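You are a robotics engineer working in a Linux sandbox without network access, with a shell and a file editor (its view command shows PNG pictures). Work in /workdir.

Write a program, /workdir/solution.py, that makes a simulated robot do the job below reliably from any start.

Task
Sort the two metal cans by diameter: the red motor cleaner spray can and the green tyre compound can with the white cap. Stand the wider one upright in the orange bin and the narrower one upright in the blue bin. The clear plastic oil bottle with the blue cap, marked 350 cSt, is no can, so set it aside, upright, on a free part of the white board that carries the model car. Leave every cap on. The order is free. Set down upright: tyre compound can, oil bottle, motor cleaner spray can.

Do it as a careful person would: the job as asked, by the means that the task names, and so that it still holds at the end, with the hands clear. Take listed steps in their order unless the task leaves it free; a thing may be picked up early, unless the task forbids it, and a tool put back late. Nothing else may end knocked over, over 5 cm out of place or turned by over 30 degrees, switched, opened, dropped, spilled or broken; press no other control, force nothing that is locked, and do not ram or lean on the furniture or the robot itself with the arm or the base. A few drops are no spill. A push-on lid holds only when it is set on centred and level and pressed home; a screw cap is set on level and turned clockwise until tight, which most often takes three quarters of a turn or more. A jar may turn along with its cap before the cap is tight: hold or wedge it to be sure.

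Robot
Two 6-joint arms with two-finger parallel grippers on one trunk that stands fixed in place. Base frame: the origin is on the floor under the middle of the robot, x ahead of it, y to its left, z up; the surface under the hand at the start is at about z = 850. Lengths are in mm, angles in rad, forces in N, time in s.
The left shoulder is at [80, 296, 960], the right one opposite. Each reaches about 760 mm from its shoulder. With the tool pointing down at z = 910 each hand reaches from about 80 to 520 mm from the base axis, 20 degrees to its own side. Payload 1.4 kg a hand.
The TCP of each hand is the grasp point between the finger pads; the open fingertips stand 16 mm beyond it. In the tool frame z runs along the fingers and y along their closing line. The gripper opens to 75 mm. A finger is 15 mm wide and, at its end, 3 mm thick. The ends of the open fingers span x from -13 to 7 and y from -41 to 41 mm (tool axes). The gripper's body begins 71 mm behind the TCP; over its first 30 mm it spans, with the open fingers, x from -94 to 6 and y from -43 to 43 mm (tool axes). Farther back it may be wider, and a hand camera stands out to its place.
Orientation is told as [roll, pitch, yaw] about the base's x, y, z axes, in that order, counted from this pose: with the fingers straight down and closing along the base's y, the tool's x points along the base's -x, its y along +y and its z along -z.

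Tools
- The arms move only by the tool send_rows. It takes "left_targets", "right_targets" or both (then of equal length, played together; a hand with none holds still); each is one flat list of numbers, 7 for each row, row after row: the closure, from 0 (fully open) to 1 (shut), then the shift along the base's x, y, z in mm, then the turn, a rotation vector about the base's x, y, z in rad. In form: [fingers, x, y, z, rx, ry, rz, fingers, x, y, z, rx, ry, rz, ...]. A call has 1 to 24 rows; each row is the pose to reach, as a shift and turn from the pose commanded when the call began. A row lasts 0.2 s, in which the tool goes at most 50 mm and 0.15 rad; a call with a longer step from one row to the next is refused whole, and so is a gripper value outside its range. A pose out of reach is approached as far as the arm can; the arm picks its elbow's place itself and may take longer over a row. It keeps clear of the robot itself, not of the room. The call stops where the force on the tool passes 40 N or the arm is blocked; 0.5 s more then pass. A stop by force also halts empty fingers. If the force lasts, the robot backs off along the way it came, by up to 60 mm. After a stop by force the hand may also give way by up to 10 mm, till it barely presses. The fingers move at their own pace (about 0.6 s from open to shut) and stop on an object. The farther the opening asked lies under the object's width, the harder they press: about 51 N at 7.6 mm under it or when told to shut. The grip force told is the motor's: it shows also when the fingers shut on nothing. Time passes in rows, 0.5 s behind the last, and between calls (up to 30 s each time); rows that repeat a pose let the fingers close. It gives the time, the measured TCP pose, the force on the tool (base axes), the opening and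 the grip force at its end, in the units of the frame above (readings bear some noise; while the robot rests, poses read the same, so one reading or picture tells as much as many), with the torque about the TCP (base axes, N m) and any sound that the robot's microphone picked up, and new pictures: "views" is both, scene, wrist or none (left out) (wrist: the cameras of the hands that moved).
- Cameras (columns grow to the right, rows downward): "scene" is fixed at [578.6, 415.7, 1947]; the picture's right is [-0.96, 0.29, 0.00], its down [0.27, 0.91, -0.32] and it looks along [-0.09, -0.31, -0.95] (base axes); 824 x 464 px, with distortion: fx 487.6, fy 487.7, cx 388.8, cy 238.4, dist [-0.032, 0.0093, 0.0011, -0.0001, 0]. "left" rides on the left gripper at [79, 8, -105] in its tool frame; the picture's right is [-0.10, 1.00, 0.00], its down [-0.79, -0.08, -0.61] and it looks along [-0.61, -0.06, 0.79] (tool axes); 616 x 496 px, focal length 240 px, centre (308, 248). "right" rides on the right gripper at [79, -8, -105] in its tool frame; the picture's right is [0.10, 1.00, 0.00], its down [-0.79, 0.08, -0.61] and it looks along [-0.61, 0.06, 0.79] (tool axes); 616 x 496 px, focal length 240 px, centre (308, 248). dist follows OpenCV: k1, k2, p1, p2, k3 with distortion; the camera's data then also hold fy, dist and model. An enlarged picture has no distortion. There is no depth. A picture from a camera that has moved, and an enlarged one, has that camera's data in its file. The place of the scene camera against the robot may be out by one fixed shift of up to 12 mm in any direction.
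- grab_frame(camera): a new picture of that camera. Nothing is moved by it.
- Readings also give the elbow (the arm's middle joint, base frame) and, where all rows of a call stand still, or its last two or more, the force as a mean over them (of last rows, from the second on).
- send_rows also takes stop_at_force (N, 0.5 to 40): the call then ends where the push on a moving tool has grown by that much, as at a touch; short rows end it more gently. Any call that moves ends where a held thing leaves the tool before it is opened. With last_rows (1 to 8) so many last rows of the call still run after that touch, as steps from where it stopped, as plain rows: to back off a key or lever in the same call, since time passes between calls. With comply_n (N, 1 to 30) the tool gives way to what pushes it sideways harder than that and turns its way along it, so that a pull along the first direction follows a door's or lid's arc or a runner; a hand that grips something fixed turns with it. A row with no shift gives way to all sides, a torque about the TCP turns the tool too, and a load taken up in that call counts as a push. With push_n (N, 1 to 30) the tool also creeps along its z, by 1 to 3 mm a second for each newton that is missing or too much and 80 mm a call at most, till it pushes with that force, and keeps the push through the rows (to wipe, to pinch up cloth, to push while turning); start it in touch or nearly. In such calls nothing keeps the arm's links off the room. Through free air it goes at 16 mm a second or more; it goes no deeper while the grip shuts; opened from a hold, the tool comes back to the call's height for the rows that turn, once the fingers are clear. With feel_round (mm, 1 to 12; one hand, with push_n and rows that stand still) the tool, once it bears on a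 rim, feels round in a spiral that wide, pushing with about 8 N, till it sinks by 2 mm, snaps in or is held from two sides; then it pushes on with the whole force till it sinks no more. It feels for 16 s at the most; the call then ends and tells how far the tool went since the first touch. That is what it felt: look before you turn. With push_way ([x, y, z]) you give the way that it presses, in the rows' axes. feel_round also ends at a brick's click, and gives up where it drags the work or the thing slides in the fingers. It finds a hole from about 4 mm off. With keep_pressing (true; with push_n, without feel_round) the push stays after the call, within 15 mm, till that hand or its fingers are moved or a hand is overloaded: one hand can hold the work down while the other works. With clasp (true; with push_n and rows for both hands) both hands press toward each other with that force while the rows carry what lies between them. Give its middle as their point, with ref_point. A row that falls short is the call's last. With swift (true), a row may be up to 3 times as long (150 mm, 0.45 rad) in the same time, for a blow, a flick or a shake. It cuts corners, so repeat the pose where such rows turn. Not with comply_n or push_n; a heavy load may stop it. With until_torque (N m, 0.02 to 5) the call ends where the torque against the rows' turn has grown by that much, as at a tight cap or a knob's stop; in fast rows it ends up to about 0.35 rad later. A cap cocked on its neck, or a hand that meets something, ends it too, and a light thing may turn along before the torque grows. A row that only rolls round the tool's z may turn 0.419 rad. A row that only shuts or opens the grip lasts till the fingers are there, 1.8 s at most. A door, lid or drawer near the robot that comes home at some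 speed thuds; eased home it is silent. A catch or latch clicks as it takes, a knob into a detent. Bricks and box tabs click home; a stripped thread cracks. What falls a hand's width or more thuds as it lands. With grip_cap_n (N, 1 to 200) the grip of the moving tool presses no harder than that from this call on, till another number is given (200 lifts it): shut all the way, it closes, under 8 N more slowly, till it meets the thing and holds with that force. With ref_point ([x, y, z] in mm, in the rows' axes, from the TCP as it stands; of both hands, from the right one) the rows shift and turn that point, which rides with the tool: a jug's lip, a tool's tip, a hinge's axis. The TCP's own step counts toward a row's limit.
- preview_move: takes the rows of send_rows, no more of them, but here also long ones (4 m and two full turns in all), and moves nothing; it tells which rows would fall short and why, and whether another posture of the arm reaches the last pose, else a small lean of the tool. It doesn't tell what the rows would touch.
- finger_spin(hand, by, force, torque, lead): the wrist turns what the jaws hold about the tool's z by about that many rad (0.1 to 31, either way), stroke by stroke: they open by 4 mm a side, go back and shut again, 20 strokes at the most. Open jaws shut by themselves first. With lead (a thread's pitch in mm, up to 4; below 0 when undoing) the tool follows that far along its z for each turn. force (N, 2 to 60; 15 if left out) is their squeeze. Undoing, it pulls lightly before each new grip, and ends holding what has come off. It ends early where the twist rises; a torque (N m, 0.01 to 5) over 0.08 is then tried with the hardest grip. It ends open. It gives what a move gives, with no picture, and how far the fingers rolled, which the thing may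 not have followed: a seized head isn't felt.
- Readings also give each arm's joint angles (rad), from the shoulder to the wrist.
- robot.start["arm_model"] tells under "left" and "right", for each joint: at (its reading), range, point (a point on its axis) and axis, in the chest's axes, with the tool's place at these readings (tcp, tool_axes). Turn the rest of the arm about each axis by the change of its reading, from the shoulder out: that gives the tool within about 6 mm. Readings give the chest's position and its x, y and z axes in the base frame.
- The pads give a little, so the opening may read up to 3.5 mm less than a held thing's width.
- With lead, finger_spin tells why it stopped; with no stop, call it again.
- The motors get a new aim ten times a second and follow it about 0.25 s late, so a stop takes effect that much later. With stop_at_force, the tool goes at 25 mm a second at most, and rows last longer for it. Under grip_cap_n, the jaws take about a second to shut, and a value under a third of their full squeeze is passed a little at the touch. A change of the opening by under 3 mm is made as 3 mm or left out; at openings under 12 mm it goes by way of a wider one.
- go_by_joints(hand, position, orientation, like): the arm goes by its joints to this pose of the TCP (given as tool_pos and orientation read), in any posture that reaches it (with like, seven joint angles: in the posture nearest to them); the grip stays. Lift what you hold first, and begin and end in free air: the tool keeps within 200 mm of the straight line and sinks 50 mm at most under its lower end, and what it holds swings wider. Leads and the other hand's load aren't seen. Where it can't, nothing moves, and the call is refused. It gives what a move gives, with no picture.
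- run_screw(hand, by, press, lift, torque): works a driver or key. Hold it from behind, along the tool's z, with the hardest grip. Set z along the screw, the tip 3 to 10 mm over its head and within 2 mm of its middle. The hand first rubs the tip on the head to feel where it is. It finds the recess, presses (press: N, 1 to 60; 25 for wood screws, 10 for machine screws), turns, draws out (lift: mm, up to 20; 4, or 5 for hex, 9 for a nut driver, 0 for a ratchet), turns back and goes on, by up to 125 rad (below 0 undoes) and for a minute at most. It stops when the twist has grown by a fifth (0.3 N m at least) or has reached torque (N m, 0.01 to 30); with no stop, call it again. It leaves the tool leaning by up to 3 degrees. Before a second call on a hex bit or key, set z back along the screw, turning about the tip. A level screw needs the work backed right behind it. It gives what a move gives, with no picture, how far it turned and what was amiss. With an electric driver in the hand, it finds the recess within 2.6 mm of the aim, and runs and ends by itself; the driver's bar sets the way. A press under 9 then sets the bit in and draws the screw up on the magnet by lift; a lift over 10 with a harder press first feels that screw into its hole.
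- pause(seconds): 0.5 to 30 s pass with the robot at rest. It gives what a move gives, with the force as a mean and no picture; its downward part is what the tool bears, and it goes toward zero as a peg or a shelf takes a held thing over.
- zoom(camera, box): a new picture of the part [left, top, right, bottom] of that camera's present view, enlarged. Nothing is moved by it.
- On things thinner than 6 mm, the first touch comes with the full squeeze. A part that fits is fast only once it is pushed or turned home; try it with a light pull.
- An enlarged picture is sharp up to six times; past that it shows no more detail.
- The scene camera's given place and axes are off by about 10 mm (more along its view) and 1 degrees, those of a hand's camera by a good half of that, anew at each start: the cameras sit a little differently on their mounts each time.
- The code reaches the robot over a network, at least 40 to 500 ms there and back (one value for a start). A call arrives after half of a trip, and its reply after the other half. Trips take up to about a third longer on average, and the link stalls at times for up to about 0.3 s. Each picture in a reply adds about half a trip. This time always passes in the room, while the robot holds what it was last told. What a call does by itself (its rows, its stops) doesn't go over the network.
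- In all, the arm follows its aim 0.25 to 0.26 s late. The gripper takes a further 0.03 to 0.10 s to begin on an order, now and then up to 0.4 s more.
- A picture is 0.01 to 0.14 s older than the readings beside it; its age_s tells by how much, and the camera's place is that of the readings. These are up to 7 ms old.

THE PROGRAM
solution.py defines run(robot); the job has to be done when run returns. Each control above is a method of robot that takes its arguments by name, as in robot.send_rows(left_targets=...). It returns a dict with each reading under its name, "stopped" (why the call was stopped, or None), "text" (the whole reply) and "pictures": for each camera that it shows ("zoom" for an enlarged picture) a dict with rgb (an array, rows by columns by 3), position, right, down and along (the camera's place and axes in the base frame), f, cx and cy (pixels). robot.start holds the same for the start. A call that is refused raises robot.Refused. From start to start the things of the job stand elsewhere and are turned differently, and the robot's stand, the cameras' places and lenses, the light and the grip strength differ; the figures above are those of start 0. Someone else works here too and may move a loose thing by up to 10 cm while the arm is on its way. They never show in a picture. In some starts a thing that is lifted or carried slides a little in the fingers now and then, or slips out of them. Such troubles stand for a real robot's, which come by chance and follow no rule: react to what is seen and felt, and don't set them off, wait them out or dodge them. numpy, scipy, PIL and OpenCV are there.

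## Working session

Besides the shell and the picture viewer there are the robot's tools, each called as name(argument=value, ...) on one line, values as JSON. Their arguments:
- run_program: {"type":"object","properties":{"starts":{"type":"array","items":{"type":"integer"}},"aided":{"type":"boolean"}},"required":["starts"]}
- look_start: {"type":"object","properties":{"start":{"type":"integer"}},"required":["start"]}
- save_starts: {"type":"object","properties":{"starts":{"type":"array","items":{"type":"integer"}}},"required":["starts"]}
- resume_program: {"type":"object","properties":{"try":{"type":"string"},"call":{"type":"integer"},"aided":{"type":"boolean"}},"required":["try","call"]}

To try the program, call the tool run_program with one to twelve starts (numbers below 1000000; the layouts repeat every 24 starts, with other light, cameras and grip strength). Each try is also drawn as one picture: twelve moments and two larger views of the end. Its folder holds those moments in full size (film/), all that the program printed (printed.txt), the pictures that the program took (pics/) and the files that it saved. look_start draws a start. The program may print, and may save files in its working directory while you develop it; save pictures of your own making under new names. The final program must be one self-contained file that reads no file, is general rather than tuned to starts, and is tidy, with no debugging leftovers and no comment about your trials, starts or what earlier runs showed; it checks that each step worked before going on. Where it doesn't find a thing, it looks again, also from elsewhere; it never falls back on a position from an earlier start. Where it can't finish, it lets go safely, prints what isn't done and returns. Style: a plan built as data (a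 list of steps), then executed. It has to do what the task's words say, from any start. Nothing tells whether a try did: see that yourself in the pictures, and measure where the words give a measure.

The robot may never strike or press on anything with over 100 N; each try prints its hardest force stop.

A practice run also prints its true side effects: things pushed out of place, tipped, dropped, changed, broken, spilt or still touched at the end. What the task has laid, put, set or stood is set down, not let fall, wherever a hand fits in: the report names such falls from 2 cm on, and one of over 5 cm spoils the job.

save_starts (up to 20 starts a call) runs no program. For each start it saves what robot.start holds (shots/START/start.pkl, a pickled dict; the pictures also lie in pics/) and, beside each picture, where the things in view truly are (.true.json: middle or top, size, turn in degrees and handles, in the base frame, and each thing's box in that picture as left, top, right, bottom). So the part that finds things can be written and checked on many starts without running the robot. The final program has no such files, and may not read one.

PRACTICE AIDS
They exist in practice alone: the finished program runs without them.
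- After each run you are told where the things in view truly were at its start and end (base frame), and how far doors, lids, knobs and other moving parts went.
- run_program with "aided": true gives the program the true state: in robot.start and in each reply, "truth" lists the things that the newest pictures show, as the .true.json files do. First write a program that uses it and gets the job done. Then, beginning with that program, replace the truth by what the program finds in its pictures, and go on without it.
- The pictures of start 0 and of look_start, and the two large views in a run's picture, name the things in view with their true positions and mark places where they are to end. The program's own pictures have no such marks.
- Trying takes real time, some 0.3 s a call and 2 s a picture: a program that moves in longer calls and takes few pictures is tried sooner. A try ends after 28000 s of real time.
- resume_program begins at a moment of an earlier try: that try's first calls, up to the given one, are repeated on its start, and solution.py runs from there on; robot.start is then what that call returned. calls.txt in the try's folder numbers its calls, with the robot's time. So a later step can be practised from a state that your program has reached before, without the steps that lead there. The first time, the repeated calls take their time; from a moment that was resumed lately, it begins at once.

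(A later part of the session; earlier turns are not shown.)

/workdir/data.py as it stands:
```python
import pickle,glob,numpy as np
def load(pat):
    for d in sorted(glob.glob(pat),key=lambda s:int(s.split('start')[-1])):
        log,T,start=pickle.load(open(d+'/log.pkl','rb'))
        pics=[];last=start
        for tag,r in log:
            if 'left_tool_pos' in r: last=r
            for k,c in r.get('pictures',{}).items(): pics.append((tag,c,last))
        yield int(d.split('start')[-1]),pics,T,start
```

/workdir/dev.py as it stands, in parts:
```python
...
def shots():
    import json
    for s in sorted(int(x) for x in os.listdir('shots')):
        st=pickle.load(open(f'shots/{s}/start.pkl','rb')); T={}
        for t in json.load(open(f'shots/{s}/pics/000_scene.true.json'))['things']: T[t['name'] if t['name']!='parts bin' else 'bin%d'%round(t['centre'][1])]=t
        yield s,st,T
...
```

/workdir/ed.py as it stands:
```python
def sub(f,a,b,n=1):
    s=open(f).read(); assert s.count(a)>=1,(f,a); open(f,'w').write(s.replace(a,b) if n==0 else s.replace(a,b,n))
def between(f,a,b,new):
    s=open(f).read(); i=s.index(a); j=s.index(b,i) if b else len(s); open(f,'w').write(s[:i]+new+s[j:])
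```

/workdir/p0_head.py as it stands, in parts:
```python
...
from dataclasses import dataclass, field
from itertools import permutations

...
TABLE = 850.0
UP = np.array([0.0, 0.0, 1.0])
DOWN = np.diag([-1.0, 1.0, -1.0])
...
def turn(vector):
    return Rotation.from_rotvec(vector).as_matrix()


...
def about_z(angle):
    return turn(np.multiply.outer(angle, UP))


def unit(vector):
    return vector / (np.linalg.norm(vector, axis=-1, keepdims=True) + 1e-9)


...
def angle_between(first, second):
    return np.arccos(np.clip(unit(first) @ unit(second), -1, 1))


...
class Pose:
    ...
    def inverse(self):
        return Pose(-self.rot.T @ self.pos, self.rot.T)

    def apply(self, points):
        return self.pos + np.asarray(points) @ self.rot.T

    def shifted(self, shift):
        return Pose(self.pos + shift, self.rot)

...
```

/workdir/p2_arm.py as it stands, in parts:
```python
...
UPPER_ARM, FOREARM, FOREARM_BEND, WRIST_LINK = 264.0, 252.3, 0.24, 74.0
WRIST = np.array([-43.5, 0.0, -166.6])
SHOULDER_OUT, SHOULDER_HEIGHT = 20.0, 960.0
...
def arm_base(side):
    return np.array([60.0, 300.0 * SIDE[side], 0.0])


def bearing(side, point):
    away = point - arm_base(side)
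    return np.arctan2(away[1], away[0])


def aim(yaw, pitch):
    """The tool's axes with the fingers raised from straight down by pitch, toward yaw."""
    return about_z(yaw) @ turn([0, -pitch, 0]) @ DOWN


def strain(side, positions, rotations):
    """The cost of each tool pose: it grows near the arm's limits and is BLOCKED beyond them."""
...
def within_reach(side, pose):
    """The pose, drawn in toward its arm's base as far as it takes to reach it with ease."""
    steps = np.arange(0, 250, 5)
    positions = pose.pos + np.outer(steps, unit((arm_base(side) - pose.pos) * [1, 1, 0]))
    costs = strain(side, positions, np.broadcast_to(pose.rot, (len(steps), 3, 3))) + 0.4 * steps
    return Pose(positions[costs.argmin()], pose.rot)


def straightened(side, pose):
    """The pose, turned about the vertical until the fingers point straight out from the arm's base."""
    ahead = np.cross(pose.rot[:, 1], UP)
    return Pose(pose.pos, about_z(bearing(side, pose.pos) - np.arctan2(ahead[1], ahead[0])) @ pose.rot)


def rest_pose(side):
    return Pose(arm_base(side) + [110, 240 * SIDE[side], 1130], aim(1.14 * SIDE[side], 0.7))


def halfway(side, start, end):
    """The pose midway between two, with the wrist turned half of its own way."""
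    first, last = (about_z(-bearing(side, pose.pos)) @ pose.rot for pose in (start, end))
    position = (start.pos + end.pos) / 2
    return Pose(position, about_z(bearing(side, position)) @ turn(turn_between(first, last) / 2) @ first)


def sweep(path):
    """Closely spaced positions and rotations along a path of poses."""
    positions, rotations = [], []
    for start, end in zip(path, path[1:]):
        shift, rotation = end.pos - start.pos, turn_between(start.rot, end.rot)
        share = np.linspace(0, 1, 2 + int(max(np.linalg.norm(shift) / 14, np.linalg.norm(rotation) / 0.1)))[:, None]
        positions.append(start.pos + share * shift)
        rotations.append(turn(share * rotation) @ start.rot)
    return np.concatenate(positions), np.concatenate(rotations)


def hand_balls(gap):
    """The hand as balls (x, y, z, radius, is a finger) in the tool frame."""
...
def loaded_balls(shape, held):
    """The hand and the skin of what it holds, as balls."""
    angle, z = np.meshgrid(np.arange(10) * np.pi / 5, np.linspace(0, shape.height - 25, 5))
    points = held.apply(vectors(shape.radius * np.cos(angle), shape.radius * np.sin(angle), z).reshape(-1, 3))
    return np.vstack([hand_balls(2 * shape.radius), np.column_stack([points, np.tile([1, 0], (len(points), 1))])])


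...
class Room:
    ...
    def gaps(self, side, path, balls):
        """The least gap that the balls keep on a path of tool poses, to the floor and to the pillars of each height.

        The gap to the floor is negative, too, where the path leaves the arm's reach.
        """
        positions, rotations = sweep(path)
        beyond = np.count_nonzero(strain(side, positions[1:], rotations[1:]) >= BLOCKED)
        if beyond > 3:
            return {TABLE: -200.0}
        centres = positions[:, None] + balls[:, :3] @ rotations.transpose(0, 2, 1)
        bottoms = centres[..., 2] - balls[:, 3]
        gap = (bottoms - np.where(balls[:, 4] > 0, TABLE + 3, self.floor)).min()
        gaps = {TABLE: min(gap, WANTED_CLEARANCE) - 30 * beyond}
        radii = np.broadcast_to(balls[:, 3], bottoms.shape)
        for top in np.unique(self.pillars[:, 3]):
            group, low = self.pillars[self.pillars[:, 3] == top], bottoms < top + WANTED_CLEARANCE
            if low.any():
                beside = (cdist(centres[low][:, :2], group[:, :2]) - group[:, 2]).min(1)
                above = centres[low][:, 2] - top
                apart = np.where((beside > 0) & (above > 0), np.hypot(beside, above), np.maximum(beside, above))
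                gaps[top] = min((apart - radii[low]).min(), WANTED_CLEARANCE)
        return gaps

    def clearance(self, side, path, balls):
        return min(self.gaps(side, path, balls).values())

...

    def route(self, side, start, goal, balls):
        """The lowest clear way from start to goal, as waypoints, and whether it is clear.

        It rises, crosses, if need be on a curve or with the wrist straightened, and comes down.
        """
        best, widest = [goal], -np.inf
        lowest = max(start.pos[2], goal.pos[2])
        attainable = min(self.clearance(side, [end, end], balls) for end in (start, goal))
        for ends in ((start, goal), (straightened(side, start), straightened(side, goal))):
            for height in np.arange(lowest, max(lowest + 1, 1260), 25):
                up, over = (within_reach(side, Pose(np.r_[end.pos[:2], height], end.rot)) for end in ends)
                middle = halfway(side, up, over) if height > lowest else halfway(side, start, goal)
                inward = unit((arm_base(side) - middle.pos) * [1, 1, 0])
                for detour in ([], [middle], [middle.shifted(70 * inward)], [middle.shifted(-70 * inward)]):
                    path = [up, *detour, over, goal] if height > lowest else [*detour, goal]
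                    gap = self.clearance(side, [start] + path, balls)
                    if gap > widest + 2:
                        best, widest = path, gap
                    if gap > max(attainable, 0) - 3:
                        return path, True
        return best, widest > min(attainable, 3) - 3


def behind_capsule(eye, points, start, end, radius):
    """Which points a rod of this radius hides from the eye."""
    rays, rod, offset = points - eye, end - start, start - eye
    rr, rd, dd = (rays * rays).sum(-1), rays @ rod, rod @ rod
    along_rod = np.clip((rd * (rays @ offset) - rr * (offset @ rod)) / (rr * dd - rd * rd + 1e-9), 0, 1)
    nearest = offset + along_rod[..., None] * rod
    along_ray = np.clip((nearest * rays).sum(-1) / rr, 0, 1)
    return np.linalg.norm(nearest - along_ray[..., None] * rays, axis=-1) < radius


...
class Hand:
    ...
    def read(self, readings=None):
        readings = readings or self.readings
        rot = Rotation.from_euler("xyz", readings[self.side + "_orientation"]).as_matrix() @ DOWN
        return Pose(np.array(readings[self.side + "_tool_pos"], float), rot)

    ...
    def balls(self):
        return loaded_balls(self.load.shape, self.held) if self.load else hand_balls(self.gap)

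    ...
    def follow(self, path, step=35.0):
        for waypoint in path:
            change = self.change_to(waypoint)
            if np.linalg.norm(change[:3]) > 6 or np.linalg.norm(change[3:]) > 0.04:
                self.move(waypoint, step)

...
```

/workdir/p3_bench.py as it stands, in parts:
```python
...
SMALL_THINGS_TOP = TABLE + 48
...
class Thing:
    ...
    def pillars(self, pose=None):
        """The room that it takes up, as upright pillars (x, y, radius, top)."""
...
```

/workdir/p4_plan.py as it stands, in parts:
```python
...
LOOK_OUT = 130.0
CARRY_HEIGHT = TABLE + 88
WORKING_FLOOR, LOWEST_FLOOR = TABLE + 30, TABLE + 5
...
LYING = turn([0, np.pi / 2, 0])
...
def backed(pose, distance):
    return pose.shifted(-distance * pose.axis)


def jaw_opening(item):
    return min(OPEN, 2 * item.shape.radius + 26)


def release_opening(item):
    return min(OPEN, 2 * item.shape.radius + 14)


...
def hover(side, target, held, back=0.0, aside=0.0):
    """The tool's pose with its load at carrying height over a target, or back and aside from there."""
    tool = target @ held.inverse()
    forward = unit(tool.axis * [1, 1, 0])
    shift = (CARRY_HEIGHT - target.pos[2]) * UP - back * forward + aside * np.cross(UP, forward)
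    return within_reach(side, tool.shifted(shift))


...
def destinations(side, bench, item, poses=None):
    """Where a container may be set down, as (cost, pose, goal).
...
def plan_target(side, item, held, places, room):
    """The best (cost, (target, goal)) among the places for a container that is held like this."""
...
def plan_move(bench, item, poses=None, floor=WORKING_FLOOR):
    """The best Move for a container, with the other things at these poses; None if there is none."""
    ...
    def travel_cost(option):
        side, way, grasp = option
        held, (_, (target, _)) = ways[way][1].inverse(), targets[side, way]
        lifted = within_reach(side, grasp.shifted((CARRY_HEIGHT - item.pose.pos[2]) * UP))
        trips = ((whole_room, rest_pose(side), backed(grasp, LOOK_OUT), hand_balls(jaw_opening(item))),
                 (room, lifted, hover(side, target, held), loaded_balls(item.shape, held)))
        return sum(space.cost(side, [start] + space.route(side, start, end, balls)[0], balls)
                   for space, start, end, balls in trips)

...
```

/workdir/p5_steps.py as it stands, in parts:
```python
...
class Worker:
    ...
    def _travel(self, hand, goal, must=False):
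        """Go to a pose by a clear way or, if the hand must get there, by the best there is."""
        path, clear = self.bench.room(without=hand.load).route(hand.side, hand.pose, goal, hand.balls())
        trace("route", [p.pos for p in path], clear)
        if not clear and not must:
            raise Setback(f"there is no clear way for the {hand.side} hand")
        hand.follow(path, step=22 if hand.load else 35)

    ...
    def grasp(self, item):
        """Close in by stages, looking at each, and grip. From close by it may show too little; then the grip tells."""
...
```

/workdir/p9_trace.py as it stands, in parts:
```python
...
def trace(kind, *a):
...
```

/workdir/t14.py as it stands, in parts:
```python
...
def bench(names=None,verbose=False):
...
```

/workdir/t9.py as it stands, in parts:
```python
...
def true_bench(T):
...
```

```bash
cd /workdir && grep -E "^(DROP|SETBACK|move|route)" runs/030_start113/trace.txt | head -30 | cut -c1-200; grep -E "^(DROP|SETBACK|move|route)" runs/030_start115/trace.txt | cut -c1-200; f=runs/030_start115/trace.txt; n=$(grep -n "SETBACK" $f | head -1 | cut -d: -f1); sed -n "$((n-10)),$((n+14))p" $f | grep -v "^inspect" | cut -c1-220; cat t31.py; cat dev.py
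```

```text
route [ 170.  540. 1130.] 
route [ 170. -540. 1130.] 
move right pitch 0.55 grasp [532.2 -82.4 886.1] swing -0.05 target [ 342.6 -174.3  852.9] cost 8.5 blue bin 880.0
route [ 469. -107.  997.] 
route [ 383. -228.  971.] 
route [ 170. -540. 1130.] 
move left pitch 0.7 grasp [521.6 251.9 972.1] swing -0.09 target [380.3 317.7 853.1] cost 0.8 orange bin 880.0
route [ 439.  268. 1071.] 
route [ 335.  247. 1058.] 
route [ 170.  540. 1130.] 
move left pitch 0.81 grasp [535.5 113.4 894.1] swing -0.02 target [647.3 200.  867.6] cost 11.1 white board 880.0
route [ 171.  540. 1158.] [ 449.  149. 1158.] [449. 149. 984.] 
DROP oil bottle [ 0.07  0.44 -0.  ]
SETBACK test drop
route [ 170.  540. 1130.] 
move left pitch 0.64 grasp [508.3 -45.9 873.7] swing 0.12 target [310.  -18.2 868.5] cost 399.4 None 855.0
route [441.  -7. 978.] 
route [355.  27. 942.] 
route [ 229.  279. 1036.] [ 170.  540. 1130.] 
move left pitch 0.34 grasp [362.4  26.  873.5] swing -1.01 target [390.  -18.2 868.5] cost 343.3 None 855.0
route [ 269.  303. 1061.] [370.  69. 996.] 
route [345.  26. 941.] 
route [ 170.  540. 1130.] 
move left pitch 0.73 grasp [358.5  25.7 873.5] swing -0.05 target [385.   21.7 850. ] cost 121.0 None 855.0
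route [298.  88. 970.] 
route [ 357.   28. 1031.] [ 317.   70. 1031.] [ 381.   19. 1031.] [ 381.   19. 1006.] 
route [ 170.  540. 1130.] NOT CLEAR
SETBACK the left hand fell 402 mm short
route [ 170.  540. 1130.] NOT CLEAR
SETBACK the left hand fell 399 mm short
route [ 170.  540. 1130.] 
route [ 170. -540. 1130.] 
move right pitch 0.72 grasp [522.3  23.8 886. ] swing 0.5 target [ 383.7 -103.7  852.6] cost 7.4 blue bin 880.0
route [484. -53. 984.] 
route [327. -74. 975.] 
route [ 170. -540. 1130.] 
move left pitch 0.7 grasp [483.3 328.2 972. ] swing -0.07 target [381.4 473.1 852.6] cost 0.9 orange bin 880.0
route [ 400.  328. 1071.] 
SETBACK stopped in row 3 (left hand): the force on the tool passed its limit at 40 N (the readings are from after the stop); the commanded pose is now the measured one
route [ 484.  326. 1060.] 
route [ 170.  540. 1130.] 
move left pitch 0.7 grasp [485.9 327.6 972. ] swing 0.52 target [381.5 473.1 852.6] cost 3.2 orange bin 880.0
route [ 416.  281. 1072.] 
route [ 384.  391. 1063.] 
route [ 170.  540. 1130.] 
move left pitch 0.8 grasp [438.4 156.4 894.1] swing -0.03 target [628.9  93.2 866.8] cost 10.4 white board 880.0
route [353. 192. 985.] 
route [587. 102. 978.] 
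route [ 170.  540. 1130.] 
hold 51.46
step carry motor cleaner spray can
truth ('motor cle', [552.0, 339.0, 980.0], 104.0, 18)
send l 157.2 [ 570.4  348.2 1044.3] F [-1.9, -1.8, -5.5] gap 65.3 49.9 
short 0 50.36 -5.73 [18.6  -2.23 46.75]
truth ('motor cle', [561.0, 340.0, 957.0], 104.0, 19)
send l 158.3 [ 579.3  349.3 1016.7] F [-3.8, -1.8, -10.4] gap 65.3 49.8 
short 1 33.55 -9.0 [27.51 -1.1  19.17]
truth ('motor cle', [572.0, 342.0, 948.0], 104.0, 17)
send l 159.8 [584.5 349.5 980.8] F [-27.9, -3.6, -11.1] gap 65.3 50.1 stopped in row 3 (left hand): the force on the tool passed its limit at 40 N (the readings are from after the stop); the commanded pose is now the mea
SETBACK stopped in row 3 (left hand): the force on the tool passed its limit at 40 N (the readings are from after the stop); the commanded pose is now the measured one
step put_back
load 21 motor clea slid [-2.4  1.6 -1.9] [-0.1  0.2  0. ] score 0.84
route [ 484.  326. 1060.] 
truth ('motor cle', [502.0, 326.0, 1082.0], 103.0, 5)
send l 164.4 [ 470.1  326.  1045.2] F [6.6, 1.4, 1.4] gap 65.3 49.8 
short 0 20.57 -5.52 [-13.93  -0.39 -15.14]
truth ('motor cle', [507.0, 326.0, 1048.0], 103.0, 5)
send l 165.7 [ 491.3  327.9 1058.9] F [6.7, 0.6, 0.4] gap 65.3 49.9 
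truth ('motor cle', [487.0, 324.0, 992.0], 103.0, 1)
send l 168.6 [ 482.4  326.6 1024.4] F [4.1, 1.4, -0.4] gap 65.3 49.6 
load 22 motor clea slid [ 1.1 -1.4  3.2] [ 0.1 -0.1 -0. ] score 0.85
touch 11 34.53 [-0.51 -0.5  55.26]
truth ('motor cle', [487.0, 323.0, 961.0], 103.0, 0)
send l 174.1 [482.3 327.  992.8] F [3.4, -0.3, -1.5] gap 65.3 49.5 
from t9 import *
def gaps(side,room,path,balls):
    g=Room(room.pillars,-1e9).gaps(side,path,balls*[1,1,1,1,0]); t=min([25]+[v for k,v in g.items() if k>TALL]); a=min(g.values())
    return '%2.0f'%a+('*' if t<=a<25 else ' ')
def report(b):
    out=[]
    for it in choose_order(b,b.items):
        m=plan_move(b,it); hand=Hand(None,m.side,{}); side=m.side
        room=b.room(without=it); full=b.room(); balls=hand_balls(jaw_opening(it)); held=m.grasp.inverse()@it.pose
        look=backed(m.grasp,LOOK_OUT)
        m.target,m.goal=plan_target(side,it,held,destinations(side,b,it),b.room(without=it,floor=m.floor))[1]
        path=full.route(side,rest_pose(side),look,balls)[0]
        g0=gaps(side,full,[rest_pose(side)]+path,balls); g1=gaps(side,room,[look,m.grasp],balls)
        tool=m.target@held.inverse(); lb=loaded_balls(it.shape,held)
        up=within_reach(side,m.grasp.shifted((CARRY_HEIGHT-it.pose.pos[2])*UP))
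        g2=gaps(side,room,[m.grasp,up],balls)
        hand.readings={side+'_finger_gap':2*it.shape.radius,side+'_tool_pos':up.pos,side+'_orientation':Rotation.from_matrix(up.rot@DOWN.T).as_euler('xyz')}
        hand.load,hand.held=it,held
        vp=viewpoint(hand,m,b.room(without=it,floor=m.floor)) if m.goal else hover(side,m.target,held)
        g3=gaps(side,room,[up]+room.route(side,up,vp,lb)[0]+[hover(side,m.target,held)],lb)
        g4=gaps(side,room,[hover(side,m.target,held),tool,backed(tool,80)],hand_balls(release_opening(it)))
        it.pose=m.target
        out.append('%s %s h%.0f s%.1f c%2.0f [%s]%s'%(it.name[:3],side[0],m.grasp.pos[2]-850,angle_between(m.grasp.axis,-UP),m.cost,''.join((g0,g1,g2,g3,g4)),'' if m.goal else ' STOP'))
    return ' | '.join(out)
if __name__=='__main__':
  rng=np.random.default_rng(int(sys.argv[1]) if len(sys.argv)>1 else 0)
  for s,st,T in shots():
    if s>23: break
    t0=time.time(); b=true_bench(T)
    if len(sys.argv)>1:
        for t in b.items+b.bins+[b.cup]: t.pose=t.pose.shifted(np.r_[rng.normal(0,4,2),0])
    r=report(b); print('%2d'%s,'%2.0fs'%(time.time()-t0),r,flush=True)
import sys,os,pickle,glob
exec(''.join(open('/workdir/'+f).read() for f in ('p0_head.py','p1_vision.py','p2_arm.py','p3_bench.py','p4_plan.py','p5_steps.py'))); trace=lambda *a:None
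from mont import mont
from data import load
np.set_printoptions(precision=1,suppress=True,linewidth=200)
def tool(r,h): return Pose(np.array(r[h+'_tool_pos'],float), Rotation.from_euler('xyz',r[h+'_orientation']).as_matrix()@DOWN)
COL=[(0,255,0),(255,255,0),(255,255,0),(0,255,255),(255,0,255),(255,0,0),(0,0,255)]
def draw(view,items,S=3,pad=25,size=None):
    im=cv2.resize(view.data['rgb'][...,::-1],None,fx=S,fy=S,interpolation=cv2.INTER_CUBIC); al=[]
    for shape,pose in items:
        P,_,_,seen=(x[0] for x in placed_edges(view,shape,pose.pos[None],pose.rot[None]))
        uv=(view.project(P[seen])+0.5)*S-0.5; al.append(uv)
        for q,ch in zip(uv,shape.channel[seen]): cv2.circle(im,tuple(np.round(q*16).astype(int)),20,COL[ch],-1,cv2.LINE_AA,4)
    al=np.vstack(al)
    if pad is None or not len(al): return im
    c=(al.min(0)+al.max(0))/2; w=np.ptp(al,axis=0).max()/2+pad*S
    return cv2.getRectSubPix(im,(int(2*w),int(2*w)),tuple(float(x) for x in c))
def residuals(view,shape,pose,span=3):
    P,N,T,seen=(x[0] for x in placed_edges(view,shape,pose.pos[None],pose.rot[None]))
    px=view.project(P); n=unit(view.project(P+T)-px)[:,::-1]*[1,-1]
    g=((view.project(P+N)-px)*n).sum(1); n*=np.sign(g)[:,None]; g=np.abs(g)+1e-6
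    st=np.linspace(-span,span,61); L=px[:,None]+(st[None,:,None]*g[:,None,None])*n[:,None]
    rise=view.sample(shape.channel[:,None],L+1.2*n[:,None])-view.sample(shape.channel[:,None],L-1.2*n[:,None])
    b=rise.argmax(1); s=rise.max(1)/CONTRAST[shape.channel]
    return np.where(seen&(s>0.3),st[b],np.nan), np.where(seen,s,np.nan)
SH={'motor cleaner can':SPRAY_CAN,'tyre compound can':TYRE_CAN,'damper oil bottle':OIL_BOTTLE}
def mount(c,r,h):
    v=View(c); t=tool(r,h); F=Fingers()
    p=search(v,F,t.pos+grid([-15]*3,[15]*3,3),t.rot,2)[0]
    p,sc=fit(v,F,p,[8]*3+[.01]*3,prior=t)
    return p.inverse()@t
def true_pose(T,n):
    t=T[n]; c=np.array(t['centre'],float)
    if n.startswith('bin'): return Pose(np.r_[c[:2],850],about_z(np.radians(t['yaw'])))
    R=turn([0,-np.radians(t['tilt']),0])
    return Pose(c-R[:,2]*t['size'][2]/2,R)
def shape_of(T,n):
    if n in SH: return SH[n]
    return ORANGE_BIN if n==max((k for k in T if k.startswith('bin')),key=lambda k:T[k]['centre'][1]) else BLUE_BIN
def shots():
    import json
    for s in sorted(int(x) for x in os.listdir('shots')):
        st=pickle.load(open(f'shots/{s}/start.pkl','rb')); T={}
        for t in json.load(open(f'shots/{s}/pics/000_scene.true.json'))['things']: T[t['name'] if t['name']!='parts bin' else 'bin%d'%round(t['centre'][1])]=t
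        yield s,st,T
class Multi:
    def __init__(s,items): s.items=items; s.channel=np.concatenate([a.channel for a,b in items])
    def edges(s,eyes,pick=slice(None)):
        out=[]
        for sh,p in s.items:
            P,N,T,v=sh.edges(p.inverse().apply(eyes)); out.append((p.apply(P),N@p.rot.T,T@p.rot.T,v))
        return [np.concatenate(x,1)[:,pick] for x in zip(*out)]
def true_cam(c,T):
    v=View(c); items=[(shape_of(T,n),true_pose(T,n)) for n in T if n.startswith('bin')]+[(BOARD,Pose(np.r_[T['set-up board']['centre'][:2],850.]))]
    M=Multi(items); p=search(v,M,grid([-60,-60,0],[60,60,0],4),np.eye(3),5)[0]
    p,sc=fit(v,M,p,[30,30,30,.03,.03,.03],pivot=np.array([500,0,850.]),reaches=(16,12,8,6,4,3,2))
    return p.inverse(),sc
```

```bash
cd /workdir && ls runs/030_start113/pics | tail -5; cat t9.py | head -30; python3 - <<'E'
import json,glob
f=sorted(glob.glob('runs/030_start113/pics/*left.json'))[-1]; print(f); print(open(f).read()[:900])
import pickle
st=pickle.load(open('shots/0/start.pkl','rb'))
print(st['arm_model']['left'])
E
```

```text
352_left.png
354_left.json
354_left.png
356_left.json
356_left.png
from dev import *
import time
def true_bench(T):
    b=Bench(None)
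    bins=sorted([k for k in T if k.startswith('bin')],key=lambda k:-T[k]['centre'][1])
    for t,n in zip((b.items if os.environ.get('SWAP') else [b.spray_can,b.tyre_can,b.bottle])+b.bins,list(SH)+bins): t.pose=true_pose(T,n)
    by=T['set-up board']['centre'][1]; b.board.pose=Pose(np.array([808,by,850.]))
    b.clutter=np.array([(x,by+y,4,CAR_TOP) for x in np.arange(622,920,6) for y in np.arange(-62,63,6) if abs(y)<40 or 630<x<665 or x>700])
    b.cup.pose=Pose(np.array([380,by+20,850.]))
    b.board_spots=[np.array([x,by+y,867.]) for x,y in ((641,105),(641,-105),(632,84),(632,-84),(664,106),(664,-106))]
    b.assign_goals(); return b
if __name__=='__main__':
  for s,st,T in shots():
    if s>23: break
    t0=time.time(); b=true_bench(T); poses={}; out=[]
    for it in choose_order(b,b.items):
        m=plan_move(b,it,poses); poses[it]=m.target
        tool=m.target@(m.grasp.inverse()@it.pose).inverse()
        out.append('%s %s h%.0f p%.2f c%.0f%s'%(it.name[:3],m.side[0],m.grasp.pos[2]-850,angle_between(m.grasp.axis,-UP),m.cost,'' if m.goal else ' STOP'))
    print(s,'%.0fs'%(time.time()-t0),' | '.join(out),flush=True)
  for sd in SIDE: print(strain(sd,np.array([250.,230*SIDE[sd],1060]),aim(0,.4)), strain(sd,Hand(None,sd,{}).rest.pos,Hand(None,sd,{}).rest.rot))
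runs/030_start113/pics/356_left.json
{"position": [353.3, -6.0, 1055.1], "right": [0.4518, -0.8857, -0.1066], "down": [-0.8754, -0.4171, -0.2442], "along": [0.1719, 0.2036, -0.9638], "f": 239.8, "cx": 308.0, "cy": 248.0, "age_s": 0.048}
{'at': [0.19705, 0.13247, 0.0, 2.07014, 0.93567, 1.57795, 0.19268], 'range': [[-2.58309, 3.01942], [-1.53589, 2.05949], [0.0, 0.0], [0.03491, 3.05433], [-1.53589, 1.53589], [0.03491, 3.10669], [-2.05949, 2.05949]], 'point': [[60.0, 300.0, -40.9], [79.6, 296.1, 0.0], [79.6, 296.1, 0.0], [113.8, 289.2, 261.7], [342.5, 243.6, 165.4], [381.4, 235.8, 91.5], [342.9, 243.8, 56.1]], 'axis': [[0.0, 0.0, -1.0], [0.1957, 0.9807, 0.0], [0.0, 0.0, 0.0], [0.1957, 0.9807, 0.0], [0.1957, 0.9807, 0.0], [0.9807, -0.1957, 0.0033], [-0.0046, -0.0064, 1.0]], 'slides': [False, False, False, False, False, False, False], 'tcp': [299.5, 244.8, -75.1], 'tool_axes': [[-1.0, 0.0044, -0.0046], [0.0043, 1.0, 0.0064], [0.0046, 0.0064, -1.0]]}
```

```bash
cd /workdir && cat > solution.py <<'E'
def run(robot):
    s = robot.start
    print({k: s[k] for k in s if k.startswith("left")})
E
```

```text
(no output)
```

resume_program(try="030_start113", call=323, aided=true)

```text
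start 113: the program ran to its end; ended at 420 s after 0 calls; force stops 0; side effects: none; picture: runs/031_start113/film.png
truly, at the start (base frame, mm): tyre compound can middle [527.0, -80.0, 897.0], turned -90.0 degrees; parts bin middle [338.0, -171.0, 875.0], turned -89.0 degrees; damper oil bottle middle [530.0, 116.0, 905.0], turned -114.0 degrees; set-up board middle [808.0, 100.0, 860.0], turned -90.0 degrees; motor cleaner can middle [517.0, 254.0, 939.0], turned 78.0 degrees; parts bin middle [376.0, 320.0, 875.0], turned -27.0 degrees; spray button middle [517.0, 254.0, 1037.0], slid to -0.0 (shut 0.0, open 3.0); dauber cap middle [526.0, -80.0, 907.0], turned -90.0 degrees; spur gear middle [660.0, -254.0, 859.0], turned -90.0 degrees; dusting brush middle [638.0, -394.0, 858.0], turned -20.0 degrees; parts tray middle [660.0, -230.0, 863.0], turned -90.0 degrees; spur gear middle [660.0, -204.0, 859.0], turned -90.0 degrees; measuring cup middle [380.0, 120.0, 879.0], turned -90.0 degrees; battery pack middle [650.0, 520.0, 862.0], turned -83.0 degrees; tools drawer middle [481.0, -500.0, 652.0], slid to 0.0 (shut 0.0, open 380.0); oil bottle cap middle [530.0, 116.0, 955.0], turned -114.0 degrees
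truly, at the end (base frame, mm): tyre compound can middle [340.0, -170.0, 899.0], turned -38.0 degrees; parts bin middle [339.0, -171.0, 875.0], turned -89.0 degrees; damper oil bottle middle [382.0, 35.0, 905.0], turned 49.0 degrees; set-up board middle [808.0, 100.0, 860.0], turned -90.0 degrees; motor cleaner can middle [391.0, 321.0, 943.0], turned 88.0 degrees; parts bin middle [386.0, 321.0, 875.0], turned -27.0 degrees; oil bottle cap middle [382.0, 35.0, 955.0], turned 49.0 degrees; measuring cup middle [380.0, 120.0, 879.0], turned -90.0 degrees; dauber cap middle [340.0, -170.0, 909.0], turned -38.0 degrees; spray button middle [391.0, 321.0, 1041.0], slid to -0.0 (shut 0.0, open 3.0); wheel hub middle [649.0, 54.0, 904.0], turned to 0.0 degrees (shut 0.0, open 360.0); rear axle middle [649.0, 92.0, 904.0], turned to 0.0 degrees (shut 0.0, open 360.0)
truly, parts that move: spray button slides from 0 (shut) to 3 (open) mm: -0 at the start, -0 to -0 on the way, -0 at the end; tools drawer slides from 0 (shut) to 380 (open) mm: 0 at the start, 0 to 0 on the way, 0 at the end; wheel hub turns from 0 (shut) to 360 (open) degrees: 0 at the start, 0 to 0 on the way, 0 at the end; rear axle turns from 0 (shut) to 360 (open) degrees: 0 at the start, 0 to 0 on the way, 0 at the end; tie rod turns from -15 (shut) to 15 (open) degrees: 0 at the start, 0 to 0 on the way, 0 at the end
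{'left_tool_pos': [281.7, 14.3, 980.1], 'left_orientation': [-0.077, 0.913, -2.672], 'left_force': [1.2, -0.6, -0.2], 'left_wrist_torque': [-0.03, -0.1, -0.07], 'left_finger_gap': 51.1, 'left_gripper_force': 0.1, 'left_joint angles': [1.34, 0.578, 0.0, 1.499, 1.47, 2.417, -1.11], 'left_elbow': [96.9, 140.0, 1180.9], "left joints allow a turn about the tool's z of": [0.873, -1.047]}
```

```bash
cd /workdir && cat > /tmp/e1.py <<'E'
from ed import *
between('p2_arm.py','def straightened(side, pose):','def rest_pose(side):','''def straightened(side, pose):
    """The pose with the fingers pointing straight out from the arm's base, at an easy pitch near their own."""
    return Pose(pose.pos, aim(bearing(side, pose.pos), np.clip(angle_between(pose.axis, -UP), 0.6, 1.3)))


''')
sub('p2_arm.py','return {TABLE: -200.0}','return {TABLE: -200.0 - 3 * beyond}')
sub('p5_steps.py','''        path, clear = self.bench.room(without=hand.load).route(hand.side, hand.pose, goal, hand.balls())
        trace("route", [p.pos for p in path], clear)
''','''        for floor in (SMALL_THINGS_TOP, LOWEST_FLOOR):
            path, clear = self.bench.room(hand.load, floor=floor).route(hand.side, hand.pose, goal, hand.balls())
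            trace("route", [p.pos for p in path], clear)
            if clear:
                break
''')
E
PYTHONPATH=. python3 /tmp/e1.py; sed -n '/^def straightened/,/^def halfway/p' p2_arm.py; cat ed.py; nproc
cat > t36.py <<'E'
from t9 import *
from multiprocessing import Pool
def travel(b,side,start,goal,balls,load=None):
    for k,floor in enumerate((SMALL_THINGS_TOP,LOWEST_FLOOR)):
        room=b.room(load,floor=floor); path,clear=room.route(side,start,goal,balls)
        if clear: return 'ok'+'*'*k
    return 'NO(%.0f)'%room.clearance(side,[start]+path,balls)
def jig(p,rng): return Pose(p.pos+rng.normal(0,2.5,3),turn(rng.normal(0,0.02,3))@p.rot)
def job(seed):
    rng=np.random.default_rng(seed); S=[x for x in SHOTS]; s,st,T=S[seed%len(S)]
    b=true_bench(T); it=b.items[rng.integers(3)]
    for o in b.items:
        if o is not it: o.pose=Pose(b.board_spots[0] if o.goal is b.board else o.goal.pose.pos+3*UP); 
    for _ in range(500):
        a=rng.uniform(0,6.28); rot=about_z(a)@LYING
        mid=it.middle*[1,1,0]+np.r_[rng.normal(0,60,2),TABLE+it.shape.radius]
        pose=Pose(mid-it.shape.height/2*rot[:,2],rot); P=it.pillars(pose); O=b.room(it).pillars
        if P[:,0].max()<590 and P[:,0].min()>310 and (cdist(P[:,:2],O[:,:2])-O[:,2]).min()>it.shape.radius: break
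    it.pose=pose; out=[]; t0=time.time()
    for step in range(5):
        m=plan_move(b,it)
        if m is None: out.append('NOPLAN'); break
        side=m.side; held=m.grasp.inverse()@it.pose
        r1=travel(b,side,rest_pose(side),backed(m.grasp,LOOK_OUT),hand_balls(jaw_opening(it)))
        low=it.pose.pos[2]
        up=jig(within_reach(side,m.grasp.shifted((CARRY_HEIGHT-low)*UP)),rng)
        f=plan_target(side,it,held,destinations(side,b,it),b.room(it,floor=m.floor))[1]
        r2=travel(b,side,up,hover(side,f[0],held),loaded_balls(it.shape,held),it)
        tool=f[0]@held.inverse(); it.pose=f[0]
        r3=travel(b,side,jig(within_reach(side,backed(tool,100)),rng),rest_pose(side),hand_balls(release_opening(it)))
        out.append('%s c%.0f %s %s %s %s'%(side[0],m.cost,r1,r2,r3,'GOAL' if f[1] else 'up' if it.standing else 'lie'))
        if f[1]: break
    return '%3d L%2d %s %s %3.0fs '%(seed,s,it.name[:3],mid[:2].round(),time.time()-t0)+' | '.join(out)
SHOTS=[x for x in shots() if x[0]<24]
if __name__=='__main__':
    with Pool(int(os.environ.get('J',4))) as p:
        for r in p.imap(job,range(int(sys.argv[1]),int(sys.argv[2]))): print(r,flush=True)
E
OMP_NUM_THREADS=1 OPENBLAS_NUM_THREADS=1 J=$(nproc) timeout 560 python3 t36.py 0 44
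```

```text
def straightened(side, pose):
    """The pose with the fingers pointing straight out from the arm's base, at an easy pitch near their own."""
    return Pose(pose.pos, aim(bearing(side, pose.pos), np.clip(angle_between(pose.axis, -UP), 0.6, 1.3)))


def rest_pose(side):
    return Pose(arm_base(side) + [110, 240 * SIDE[side], 1130], aim(1.14 * SIDE[side], 0.7))


def halfway(side, start, end):
def sub(f,a,b,n=1):
    s=open(f).read(); assert s.count(a)>=1,(f,a); open(f,'w').write(s.replace(a,b) if n==0 else s.replace(a,b,n))
def between(f,a,b,new):
    s=open(f).read(); i=s.index(a); j=s.index(b,i) if b else len(s); open(f,'w').write(s[:i]+new+s[j:])
2
  0 L 0 oil [520. 124.]   4s l c128 ok ok ok up | l c15 ok ok ok GOAL
  1 L 1 mot [532. 249.]   3s l c123 ok ok ok up | l c1 ok ok ok GOAL
  2 L 2 oil [502. -86.]   4s l c129 ok ok NO(-7) up | l c16 ok ok ok GOAL
  3 L 3 oil [ 392. -289.]  11s r c335 ok ok ok lie | r c122 ok ok ok up | r c19 ok ok ok GOAL
  4 L 4 oil [476. 183.]   4s l c123 ok ok ok up | l c16 ok ok ok GOAL
  5 L 5 oil [381.   2.]   9s l c378 ok ok ok lie | l c123 ok ok NO(-227) up | l c17 ok ok NO(-10) GOAL
  6 L 6 mot [504. 184.]   1s l c124 ok ok ok up | l c0 ok ok ok GOAL
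  7 L 7 oil [516.  13.]  13s l c426 ok ok ok lie | l c364 ok ok ok lie | l c121 ok ok NO(-65) up | l c13 ok ok ok GOAL
  8 L 8 oil [ 496. -207.]  11s r c387 ok ok ok lie | r c347 ok ok ok lie | r c143 ok ok ok up | r c26 ok ok ok GOAL
  9 L 9 mot [485.  10.]   2s r c116 ok ok NO(-245) up | r c0 ok ok ok GOAL
 10 L12 oil [420. 129.]   4s r c152 ok ok ok up | l c14 ok ok ok GOAL
 11 L13 tyr [495. -46.]   4s l c163 ok ok ok up | r c3 ok ok ok GOAL
 12 L14 mot [536. 223.]   2s l c127 ok ok ok up | l c1 ok ok ok GOAL
 13 L15 oil [ 522. -103.]  11s r c392 ok ok ok lie | r c400 ok ok ok lie | r c131 ok ok ok up | r c24 ok ok ok GOAL
 14 L16 tyr [ 432. -455.]   2s r c136 ok ok ok up | r c7 ok ok ok GOAL
 15 L17 oil [499. 148.]   3s l c135 ok ok NO(-35) up | l c15 ok ok ok GOAL
 16 L18 mot [493. 115.]   2s l c111 ok ok ok up | l c0 ok ok ok GOAL
 17 L19 oil [412.  77.]   9s l c145 ok ok ok up | l c14 ok ok ok GOAL
 18 L20 oil [488.  21.]   4s r c127 ok ok ok up | l c15 ok ok ok GOAL
 19 L21 mot [463.  18.]   2s r c118 ok ok NO(-227) up | l c1 ok ok ok GOAL
 20 L22 oil [481. 152.]   4s l c268 ok ok ok up | l c17 ok ok NO(-8) GOAL
 21 L23 tyr [420.  21.]   3s r c121 ok ok ok up | r c4 ok ok ok GOAL
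 22 L 0 oil [404.  81.]   5s l c142 ok ok NO(-218) up | l c14 ok ok ok GOAL
 23 L 1 tyr [ 523. -169.]   3s r c118 ok ok ok up | r c4 ok ok ok GOAL
 24 L 2 mot [574.  77.]   3s l c148 ok ok ok up | l c1 ok ok ok GOAL
 25 L 3 mot [ 454. -262.]   3s r c354 ok ok ok lie | r c112 ok ok ok up | r c1 ok ok ok GOAL
 26 L 4 oil [445. 237.]   8s l c389 ok ok ok lie | l c187 ok ok ok up | l c14 ok ok ok GOAL
 27 L 5 tyr [517. -91.]  11s r c381 ok ok ok lie | r c329 ok ok ok lie | r c132 ok ok ok up | r c6 ok ok ok GOAL
 28 L 6 mot [467. 193.]   2s l c122 ok ok ok up | l c0 ok ok ok GOAL
 29 L 7 oil [519.  84.]  12s l c434 ok ok ok lie | l c347 ok ok ok lie | l c127 ok ok ok up | l c15 ok ok ok GOAL
 30 L 8 tyr [ 534. -219.]   7s r c374 ok ok ok lie | r c146 ok ok ok up | r c9 ok ok ok GOAL
 31 L 9 mot [527.  31.]   2s r c117 ok ok NO(-236) up | r c0 ok ok ok GOAL
 32 L12 oil [402. 116.]   5s l c121 ok ok NO(-224) up | l c14 ok ok ok GOAL
 33 L13 oil [493.  24.]   4s r c125 ok ok ok up | l c18 ok ok ok GOAL
 34 L14 tyr [514.  23.]   3s l c123 ok ok ok up | r c7 ok ok ok GOAL
 35 L15 tyr [ 527. -365.]   6s r c371 ok ok ok lie | r c146 ok ok ok up | r c3 ok ok ok GOAL
 36 L16 mot [502.  24.]   2s r c116 ok ok NO(-236) up | l c1 ok ok ok GOAL
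 37 L17 tyr [448. -40.]   3s r c119 ok ok ok up | l c5 ok ok ok GOAL
 38 L18 tyr [ 572. -272.]   7s r c341 ok ok ok lie | r c118 ok ok ok up | r c6 ok ok ok GOAL
 39 L19 oil [455. 101.]   5s l c124 ok ok NO(-218) up | l c14 ok ok ok GOAL
 40 L20 mot [486. 206.]   2s l c144 ok ok ok up | l c0 ok ok ok GOAL
 41 L21 mot [515.  70.]   3s r c136 ok ok NO(-224) up | l c1 ok ok ok GOAL
 42 L22 tyr [ 526. -131.]   4s r c142 ok ok ok up | r c3 ok ok ok GOAL
 43 L23 mot [468. 314.]   2s l c115 ok ok ok up | l c0 ok ok ok GOAL
```

```bash
cd /workdir && cat > t37.py <<'E'
import t36
from t36 import *
def joints(side,p):
    wrist=p.pos+p.rot@WRIST-arm_base(side); out=unit(wrist*[1,1,0]); across=np.array([-out[1],out[0],0]); along=p.axis
    sway=np.arcsin(along@across); pitch=np.arctan2(along@out,along[2])%(2*np.pi); roll=np.arctan2(p.rot[:,0]@across,p.rot[:,1]@across)
    ahead=wrist@out-SHOULDER_OUT-WRIST_LINK*np.sin(pitch); above=wrist[2]-SHOULDER_HEIGHT-WRIST_LINK*np.cos(pitch); span=np.hypot(ahead,above)
    upper=np.arctan2(ahead,above)-np.arccos(np.clip((UPPER_ARM**2+span**2-FOREARM**2)/(2*UPPER_ARM*span),-1,1))
    fore=np.arctan2(ahead-UPPER_ARM*np.sin(upper),above-UPPER_ARM*np.cos(upper))
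    return 'span %.0f up %.2f wp %.2f sway %.2f roll %.2f pitch %.2f strain %.0f'%(span,upper,pitch-fore-FOREARM_BEND,sway,roll,np.pi-pitch,strain(side,p.pos,p.rot))
_t=t36.travel
def tr(b,side,start,goal,balls,load=None):
    r=_t(b,side,start,goal,balls,load)
    if r.startswith('NO'):
        print('   ',r,side,start.pos,joints(side,start),'own gap',b.room(load,floor=LOWEST_FLOOR).clearance(side,[start,start],balls))
    return r
t36.travel=tr
for s in map(int,sys.argv[1:]): print(job(s))
E
python3 t37.py 2 5 7 9 15 19 20 22 31 32 36 39 41
```

```text
    NO(-7) left [466.5  91.3 989.7] span 469 up 0.71 wp 1.37 sway -0.72 roll -1.52 pitch -0.04 strain 20 own gap 25.0
  2 L 2 oil [502. -86.]   5s l c129 ok ok NO(-7) up | l c16 ok ok ok GOAL
    NO(-227) left [307.6 475.6 979.4] span 399 up 0.49 wp 1.56 sway -0.72 roll -0.85 pitch -0.53 strain 1075 own gap -5.0
    NO(-10) left [567.3 219.6 977.9] span 418 up 0.40 wp 0.46 sway -0.05 roll 0.08 pitch 0.78 strain 0 own gap 11.217535910786168
  5 L 5 oil [381.   2.]   9s l c378 ok ok ok lie | l c123 ok ok NO(-227) up | l c17 ok ok NO(-10) GOAL
    NO(-65) left [339.1 348.7 990.4] span 374 up 0.26 wp 1.44 sway -0.62 roll -1.02 pitch -0.32 strain 35 own gap 25.0
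  7 L 7 oil [516.  13.]  13s l c426 ok ok ok lie | l c364 ok ok ok lie | l c121 ok ok NO(-65) up | l c13 ok ok ok GOAL
    NO(-245) right [ 427.5 -122.3 1038.7] span 454 up 0.55 wp 1.51 sway 0.83 roll 1.40 pitch -0.16 strain 1058 own gap -5.0
  9 L 9 mot [485.  10.]   2s r c116 ok ok NO(-245) up | r c0 ok ok ok GOAL
    NO(-35) left [464.  236.7 980.5] span 447 up 0.67 wp 1.44 sway -0.81 roll -1.27 pitch -0.25 strain 35 own gap 7.296963244702333
 15 L17 oil [499. 148.]   3s l c135 ok ok NO(-35) up | l c15 ok ok ok GOAL
    NO(-227) right [ 418.  -123.6 1035. ] span 436 up 0.47 wp 1.41 sway 0.84 roll 1.41 pitch -0.11 strain 28 own gap 25.0
 19 L21 mot [463.  18.]   2s r c118 ok ok NO(-227) up | l c1 ok ok ok GOAL
    NO(-8) left [571.4 214.1 985.7] span 437 up 0.46 wp 0.59 sway -0.02 roll 0.03 pitch 0.73 strain 0 own gap 12.638345647755884
 20 L22 oil [481. 152.]   4s l c268 ok ok ok up | l c17 ok ok NO(-8) GOAL
    NO(-218) left [453.1 154.  985.4] span 461 up 0.72 wp 1.51 sway -0.81 roll -1.26 pitch -0.26 strain 1055 own gap -5.0
 22 L 0 oil [404.  81.]   5s l c142 ok ok NO(-218) up | l c14 ok ok ok GOAL
    NO(-236) right [ 422.8 -123.3 1033.6] span 442 up 0.51 wp 1.44 sway 0.85 roll 1.38 pitch -0.13 strain 35 own gap 25.0
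 31 L 9 mot [527.  31.]   2s r c117 ok ok NO(-236) up | r c0 ok ok ok GOAL
    NO(-224) left [298.1  80.8 983. ] span 409 up 0.52 wp 1.55 sway 0.75 roll 0.92 pitch -0.48 strain 1069 own gap -5.0
 32 L12 oil [402. 116.]   4s l c121 ok ok NO(-224) up | l c14 ok ok ok GOAL
    NO(-236) right [ 418.1 -120.3 1036. ] span 441 up 0.49 wp 1.43 sway 0.82 roll 1.39 pitch -0.11 strain 34 own gap 25.0
 36 L16 mot [502.  24.]   2s r c116 ok ok NO(-236) up | l c1 ok ok ok GOAL
    NO(-218) left [425.9 189.2 987.3] span 444 up 0.60 wp 1.50 sway -0.69 roll -1.20 pitch -0.28 strain 1054 own gap -5.0
 39 L19 oil [455. 101.]   3s l c124 ok ok NO(-218) up | l c14 ok ok ok GOAL
    NO(-224) right [ 444.6 -125.4 1015.1] span 460 up 0.77 wp 1.61 sway 1.09 roll 1.10 pitch -0.42 strain 1097 own gap -5.0
 41 L21 mot [515.  70.]   3s r c136 ok ok NO(-224) up | l c1 ok ok ok GOAL
```

```bash
cd /workdir && cp p2_arm.py /tmp/p2_before.py && cat > /tmp/e1.py <<'E'
from ed import *
between('p2_arm.py','def halfway(side, start, end):','def sweep(path):','''def halfway(side, start, end):
    """The pose midway between two, with each wrist joint turned half of its way."""
    wrists = np.array([pose.apply(WRIST) for pose in (start, end)])
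    angles = [Rotation.from_matrix(about_z(-bearing(side, wrist)) @ pose.rot @ DOWN).as_euler("YXZ")
              for wrist, pose in zip(wrists, (start, end))]
    bend = Rotation.from_euler("YXZ", np.mean(angles, axis=0)).as_matrix()
    return Pose((start.pos + end.pos) / 2, about_z(bearing(side, wrists.mean(0))) @ bend @ DOWN)


def climb(side, pose, height, straighten):
    """The path from a pose up to a height."""
    top = Pose(np.r_[pose.pos[:2], height], pose.rot)
    if height <= pose.pos[2]:
        return [pose]
    if not straighten:
        return [pose, within_reach(side, top)]
    top = within_reach(side, straightened(side, top))
    return [pose, halfway(side, pose, top), top]


def paths(side, start, goal):
    """Paths between two poses, the simplest and lowest first.

    They rise, cross, if need be on a curve or with the wrist straightened, and come down.
    """
    lowest = min(start.pos[2], goal.pos[2])
    for straighten, height in product((False, True), np.arange(lowest, max(lowest + 1, 1260), 25)):
        rise, descent = (climb(side, end, height, straighten) for end in (start, goal))
        middle = halfway(side, rise[-1], descent[-1])
        inward = unit((arm_base(side) - middle.pos) * [1, 1, 0])
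        for detour in ([], [middle], [middle.shifted(70 * inward)], [middle.shifted(-70 * inward)]):
            yield rise + detour + descent[::-1]


''')
between('p2_arm.py','    def route(self, side, start, goal, balls):','def behind_capsule','''    def route(self, side, start, goal, balls):
        """The first clear path from start to goal or else the widest, and whether that will do."""
        best, widest = None, -np.inf
        attainable = min(self.clearance(side, [end, end], balls) for end in (start, goal))
        for path in paths(side, start, goal):
            gap = self.clearance(side, path, balls)
            if gap > max(attainable, 0) - 3:
                return path, True
            if gap > widest + 2:
                best, widest = path, gap
        return best, widest > min(attainable, 3) - 3


''')
sub('p0_head.py','import permutations','import permutations, product')
sub('p4_plan.py','[start] + space.route(side, start, end, balls)[0]','space.route(side, start, end, balls)[0]')
sub('p5_steps.py','[p.pos for p in path]','[p.pos for p in path[1:]]')
sub('p5_steps.py','hand.follow(path, step','hand.follow(path[1:], step')
E
PYTHONPATH=. python3 /tmp/e1.py; grep -n "route(\|follow(" p[2-5]*.py; python3 t37.py 2 5 7 9 15 19 20 22 31 32 36 39 41
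```

```text
p2_arm.py:170:    def route(self, side, start, goal, balls):
p2_arm.py:283:    def follow(self, path, step=35.0):
p4_plan.py:156:        return sum(space.cost(side, space.route(side, start, end, balls)[0], balls)
p5_steps.py:20:            path, clear = self.bench.room(hand.load, floor=floor).route(hand.side, hand.pose, goal, hand.balls())
p5_steps.py:26:        hand.follow(path[1:], step=22 if hand.load else 35)
  2 L 2 oil [502. -86.]   3s l c129 ok ok ok up | l c16 ok ok ok GOAL
    NO(-215) left [307.6 475.6 979.4] span 399 up 0.49 wp 1.56 sway -0.72 roll -0.85 pitch -0.53 strain 1075 own gap -5.0
  5 L 5 oil [381.   2.]   9s l c378 ok ok ok lie | l c123 ok ok NO(-215) up | l c17 ok ok ok GOAL
  7 L 7 oil [516.  13.]  14s l c426 ok ok ok lie | l c364 ok ok ok lie | l c121 ok ok ok up | l c13 ok ok ok GOAL
    NO(-212) right [ 428.8 -130.2 1026.7] span 444 up 0.60 wp 1.50 sway 0.97 roll 1.28 pitch -0.27 strain 1054 own gap -5.0
  9 L 9 mot [485.  10.]   2s r c116 ok ok NO(-212) up | r c0 ok ok ok GOAL
 15 L17 oil [499. 148.]   4s l c135 ok ok ok up | l c15 ok ok ok GOAL
 19 L21 mot [463.  18.]   2s r c118 ok ok ok up | l c1 ok ok ok GOAL
 20 L22 oil [481. 152.]   5s l c268 ok ok ok up | l c17 ok ok ok GOAL
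    NO(-212) left [453.1 154.  985.4] span 461 up 0.72 wp 1.51 sway -0.81 roll -1.26 pitch -0.26 strain 1055 own gap -5.0
 22 L 0 oil [404.  81.]   6s l c142 ok ok NO(-212) up | l c14 ok ok ok GOAL
 31 L 9 mot [527.  31.]   2s r c117 ok ok ok up | r c0 ok ok ok GOAL
    NO(-212) left [298.1  80.8 983. ] span 409 up 0.52 wp 1.55 sway 0.75 roll 0.92 pitch -0.48 strain 1069 own gap -5.0
 32 L12 oil [402. 116.]   5s l c121 ok ok NO(-212) up | l c14 ok ok ok GOAL
 36 L16 mot [502.  24.]   1s r c116 ok ok ok up | l c1 ok ok ok GOAL
 39 L19 oil [455. 101.]   3s l c124 ok ok ok up | l c14 ok ok ok GOAL
    NO(-224) right [ 424.3  -69.8 1050.7] span 469 up 0.55 wp 1.48 sway 0.69 roll 1.57 pitch 0.01 strain 1049 own gap -5.0
 41 L21 mot [515.  70.]   2s r c129 ok ok NO(-224) up | l c0 ok ok ok GOAL
```

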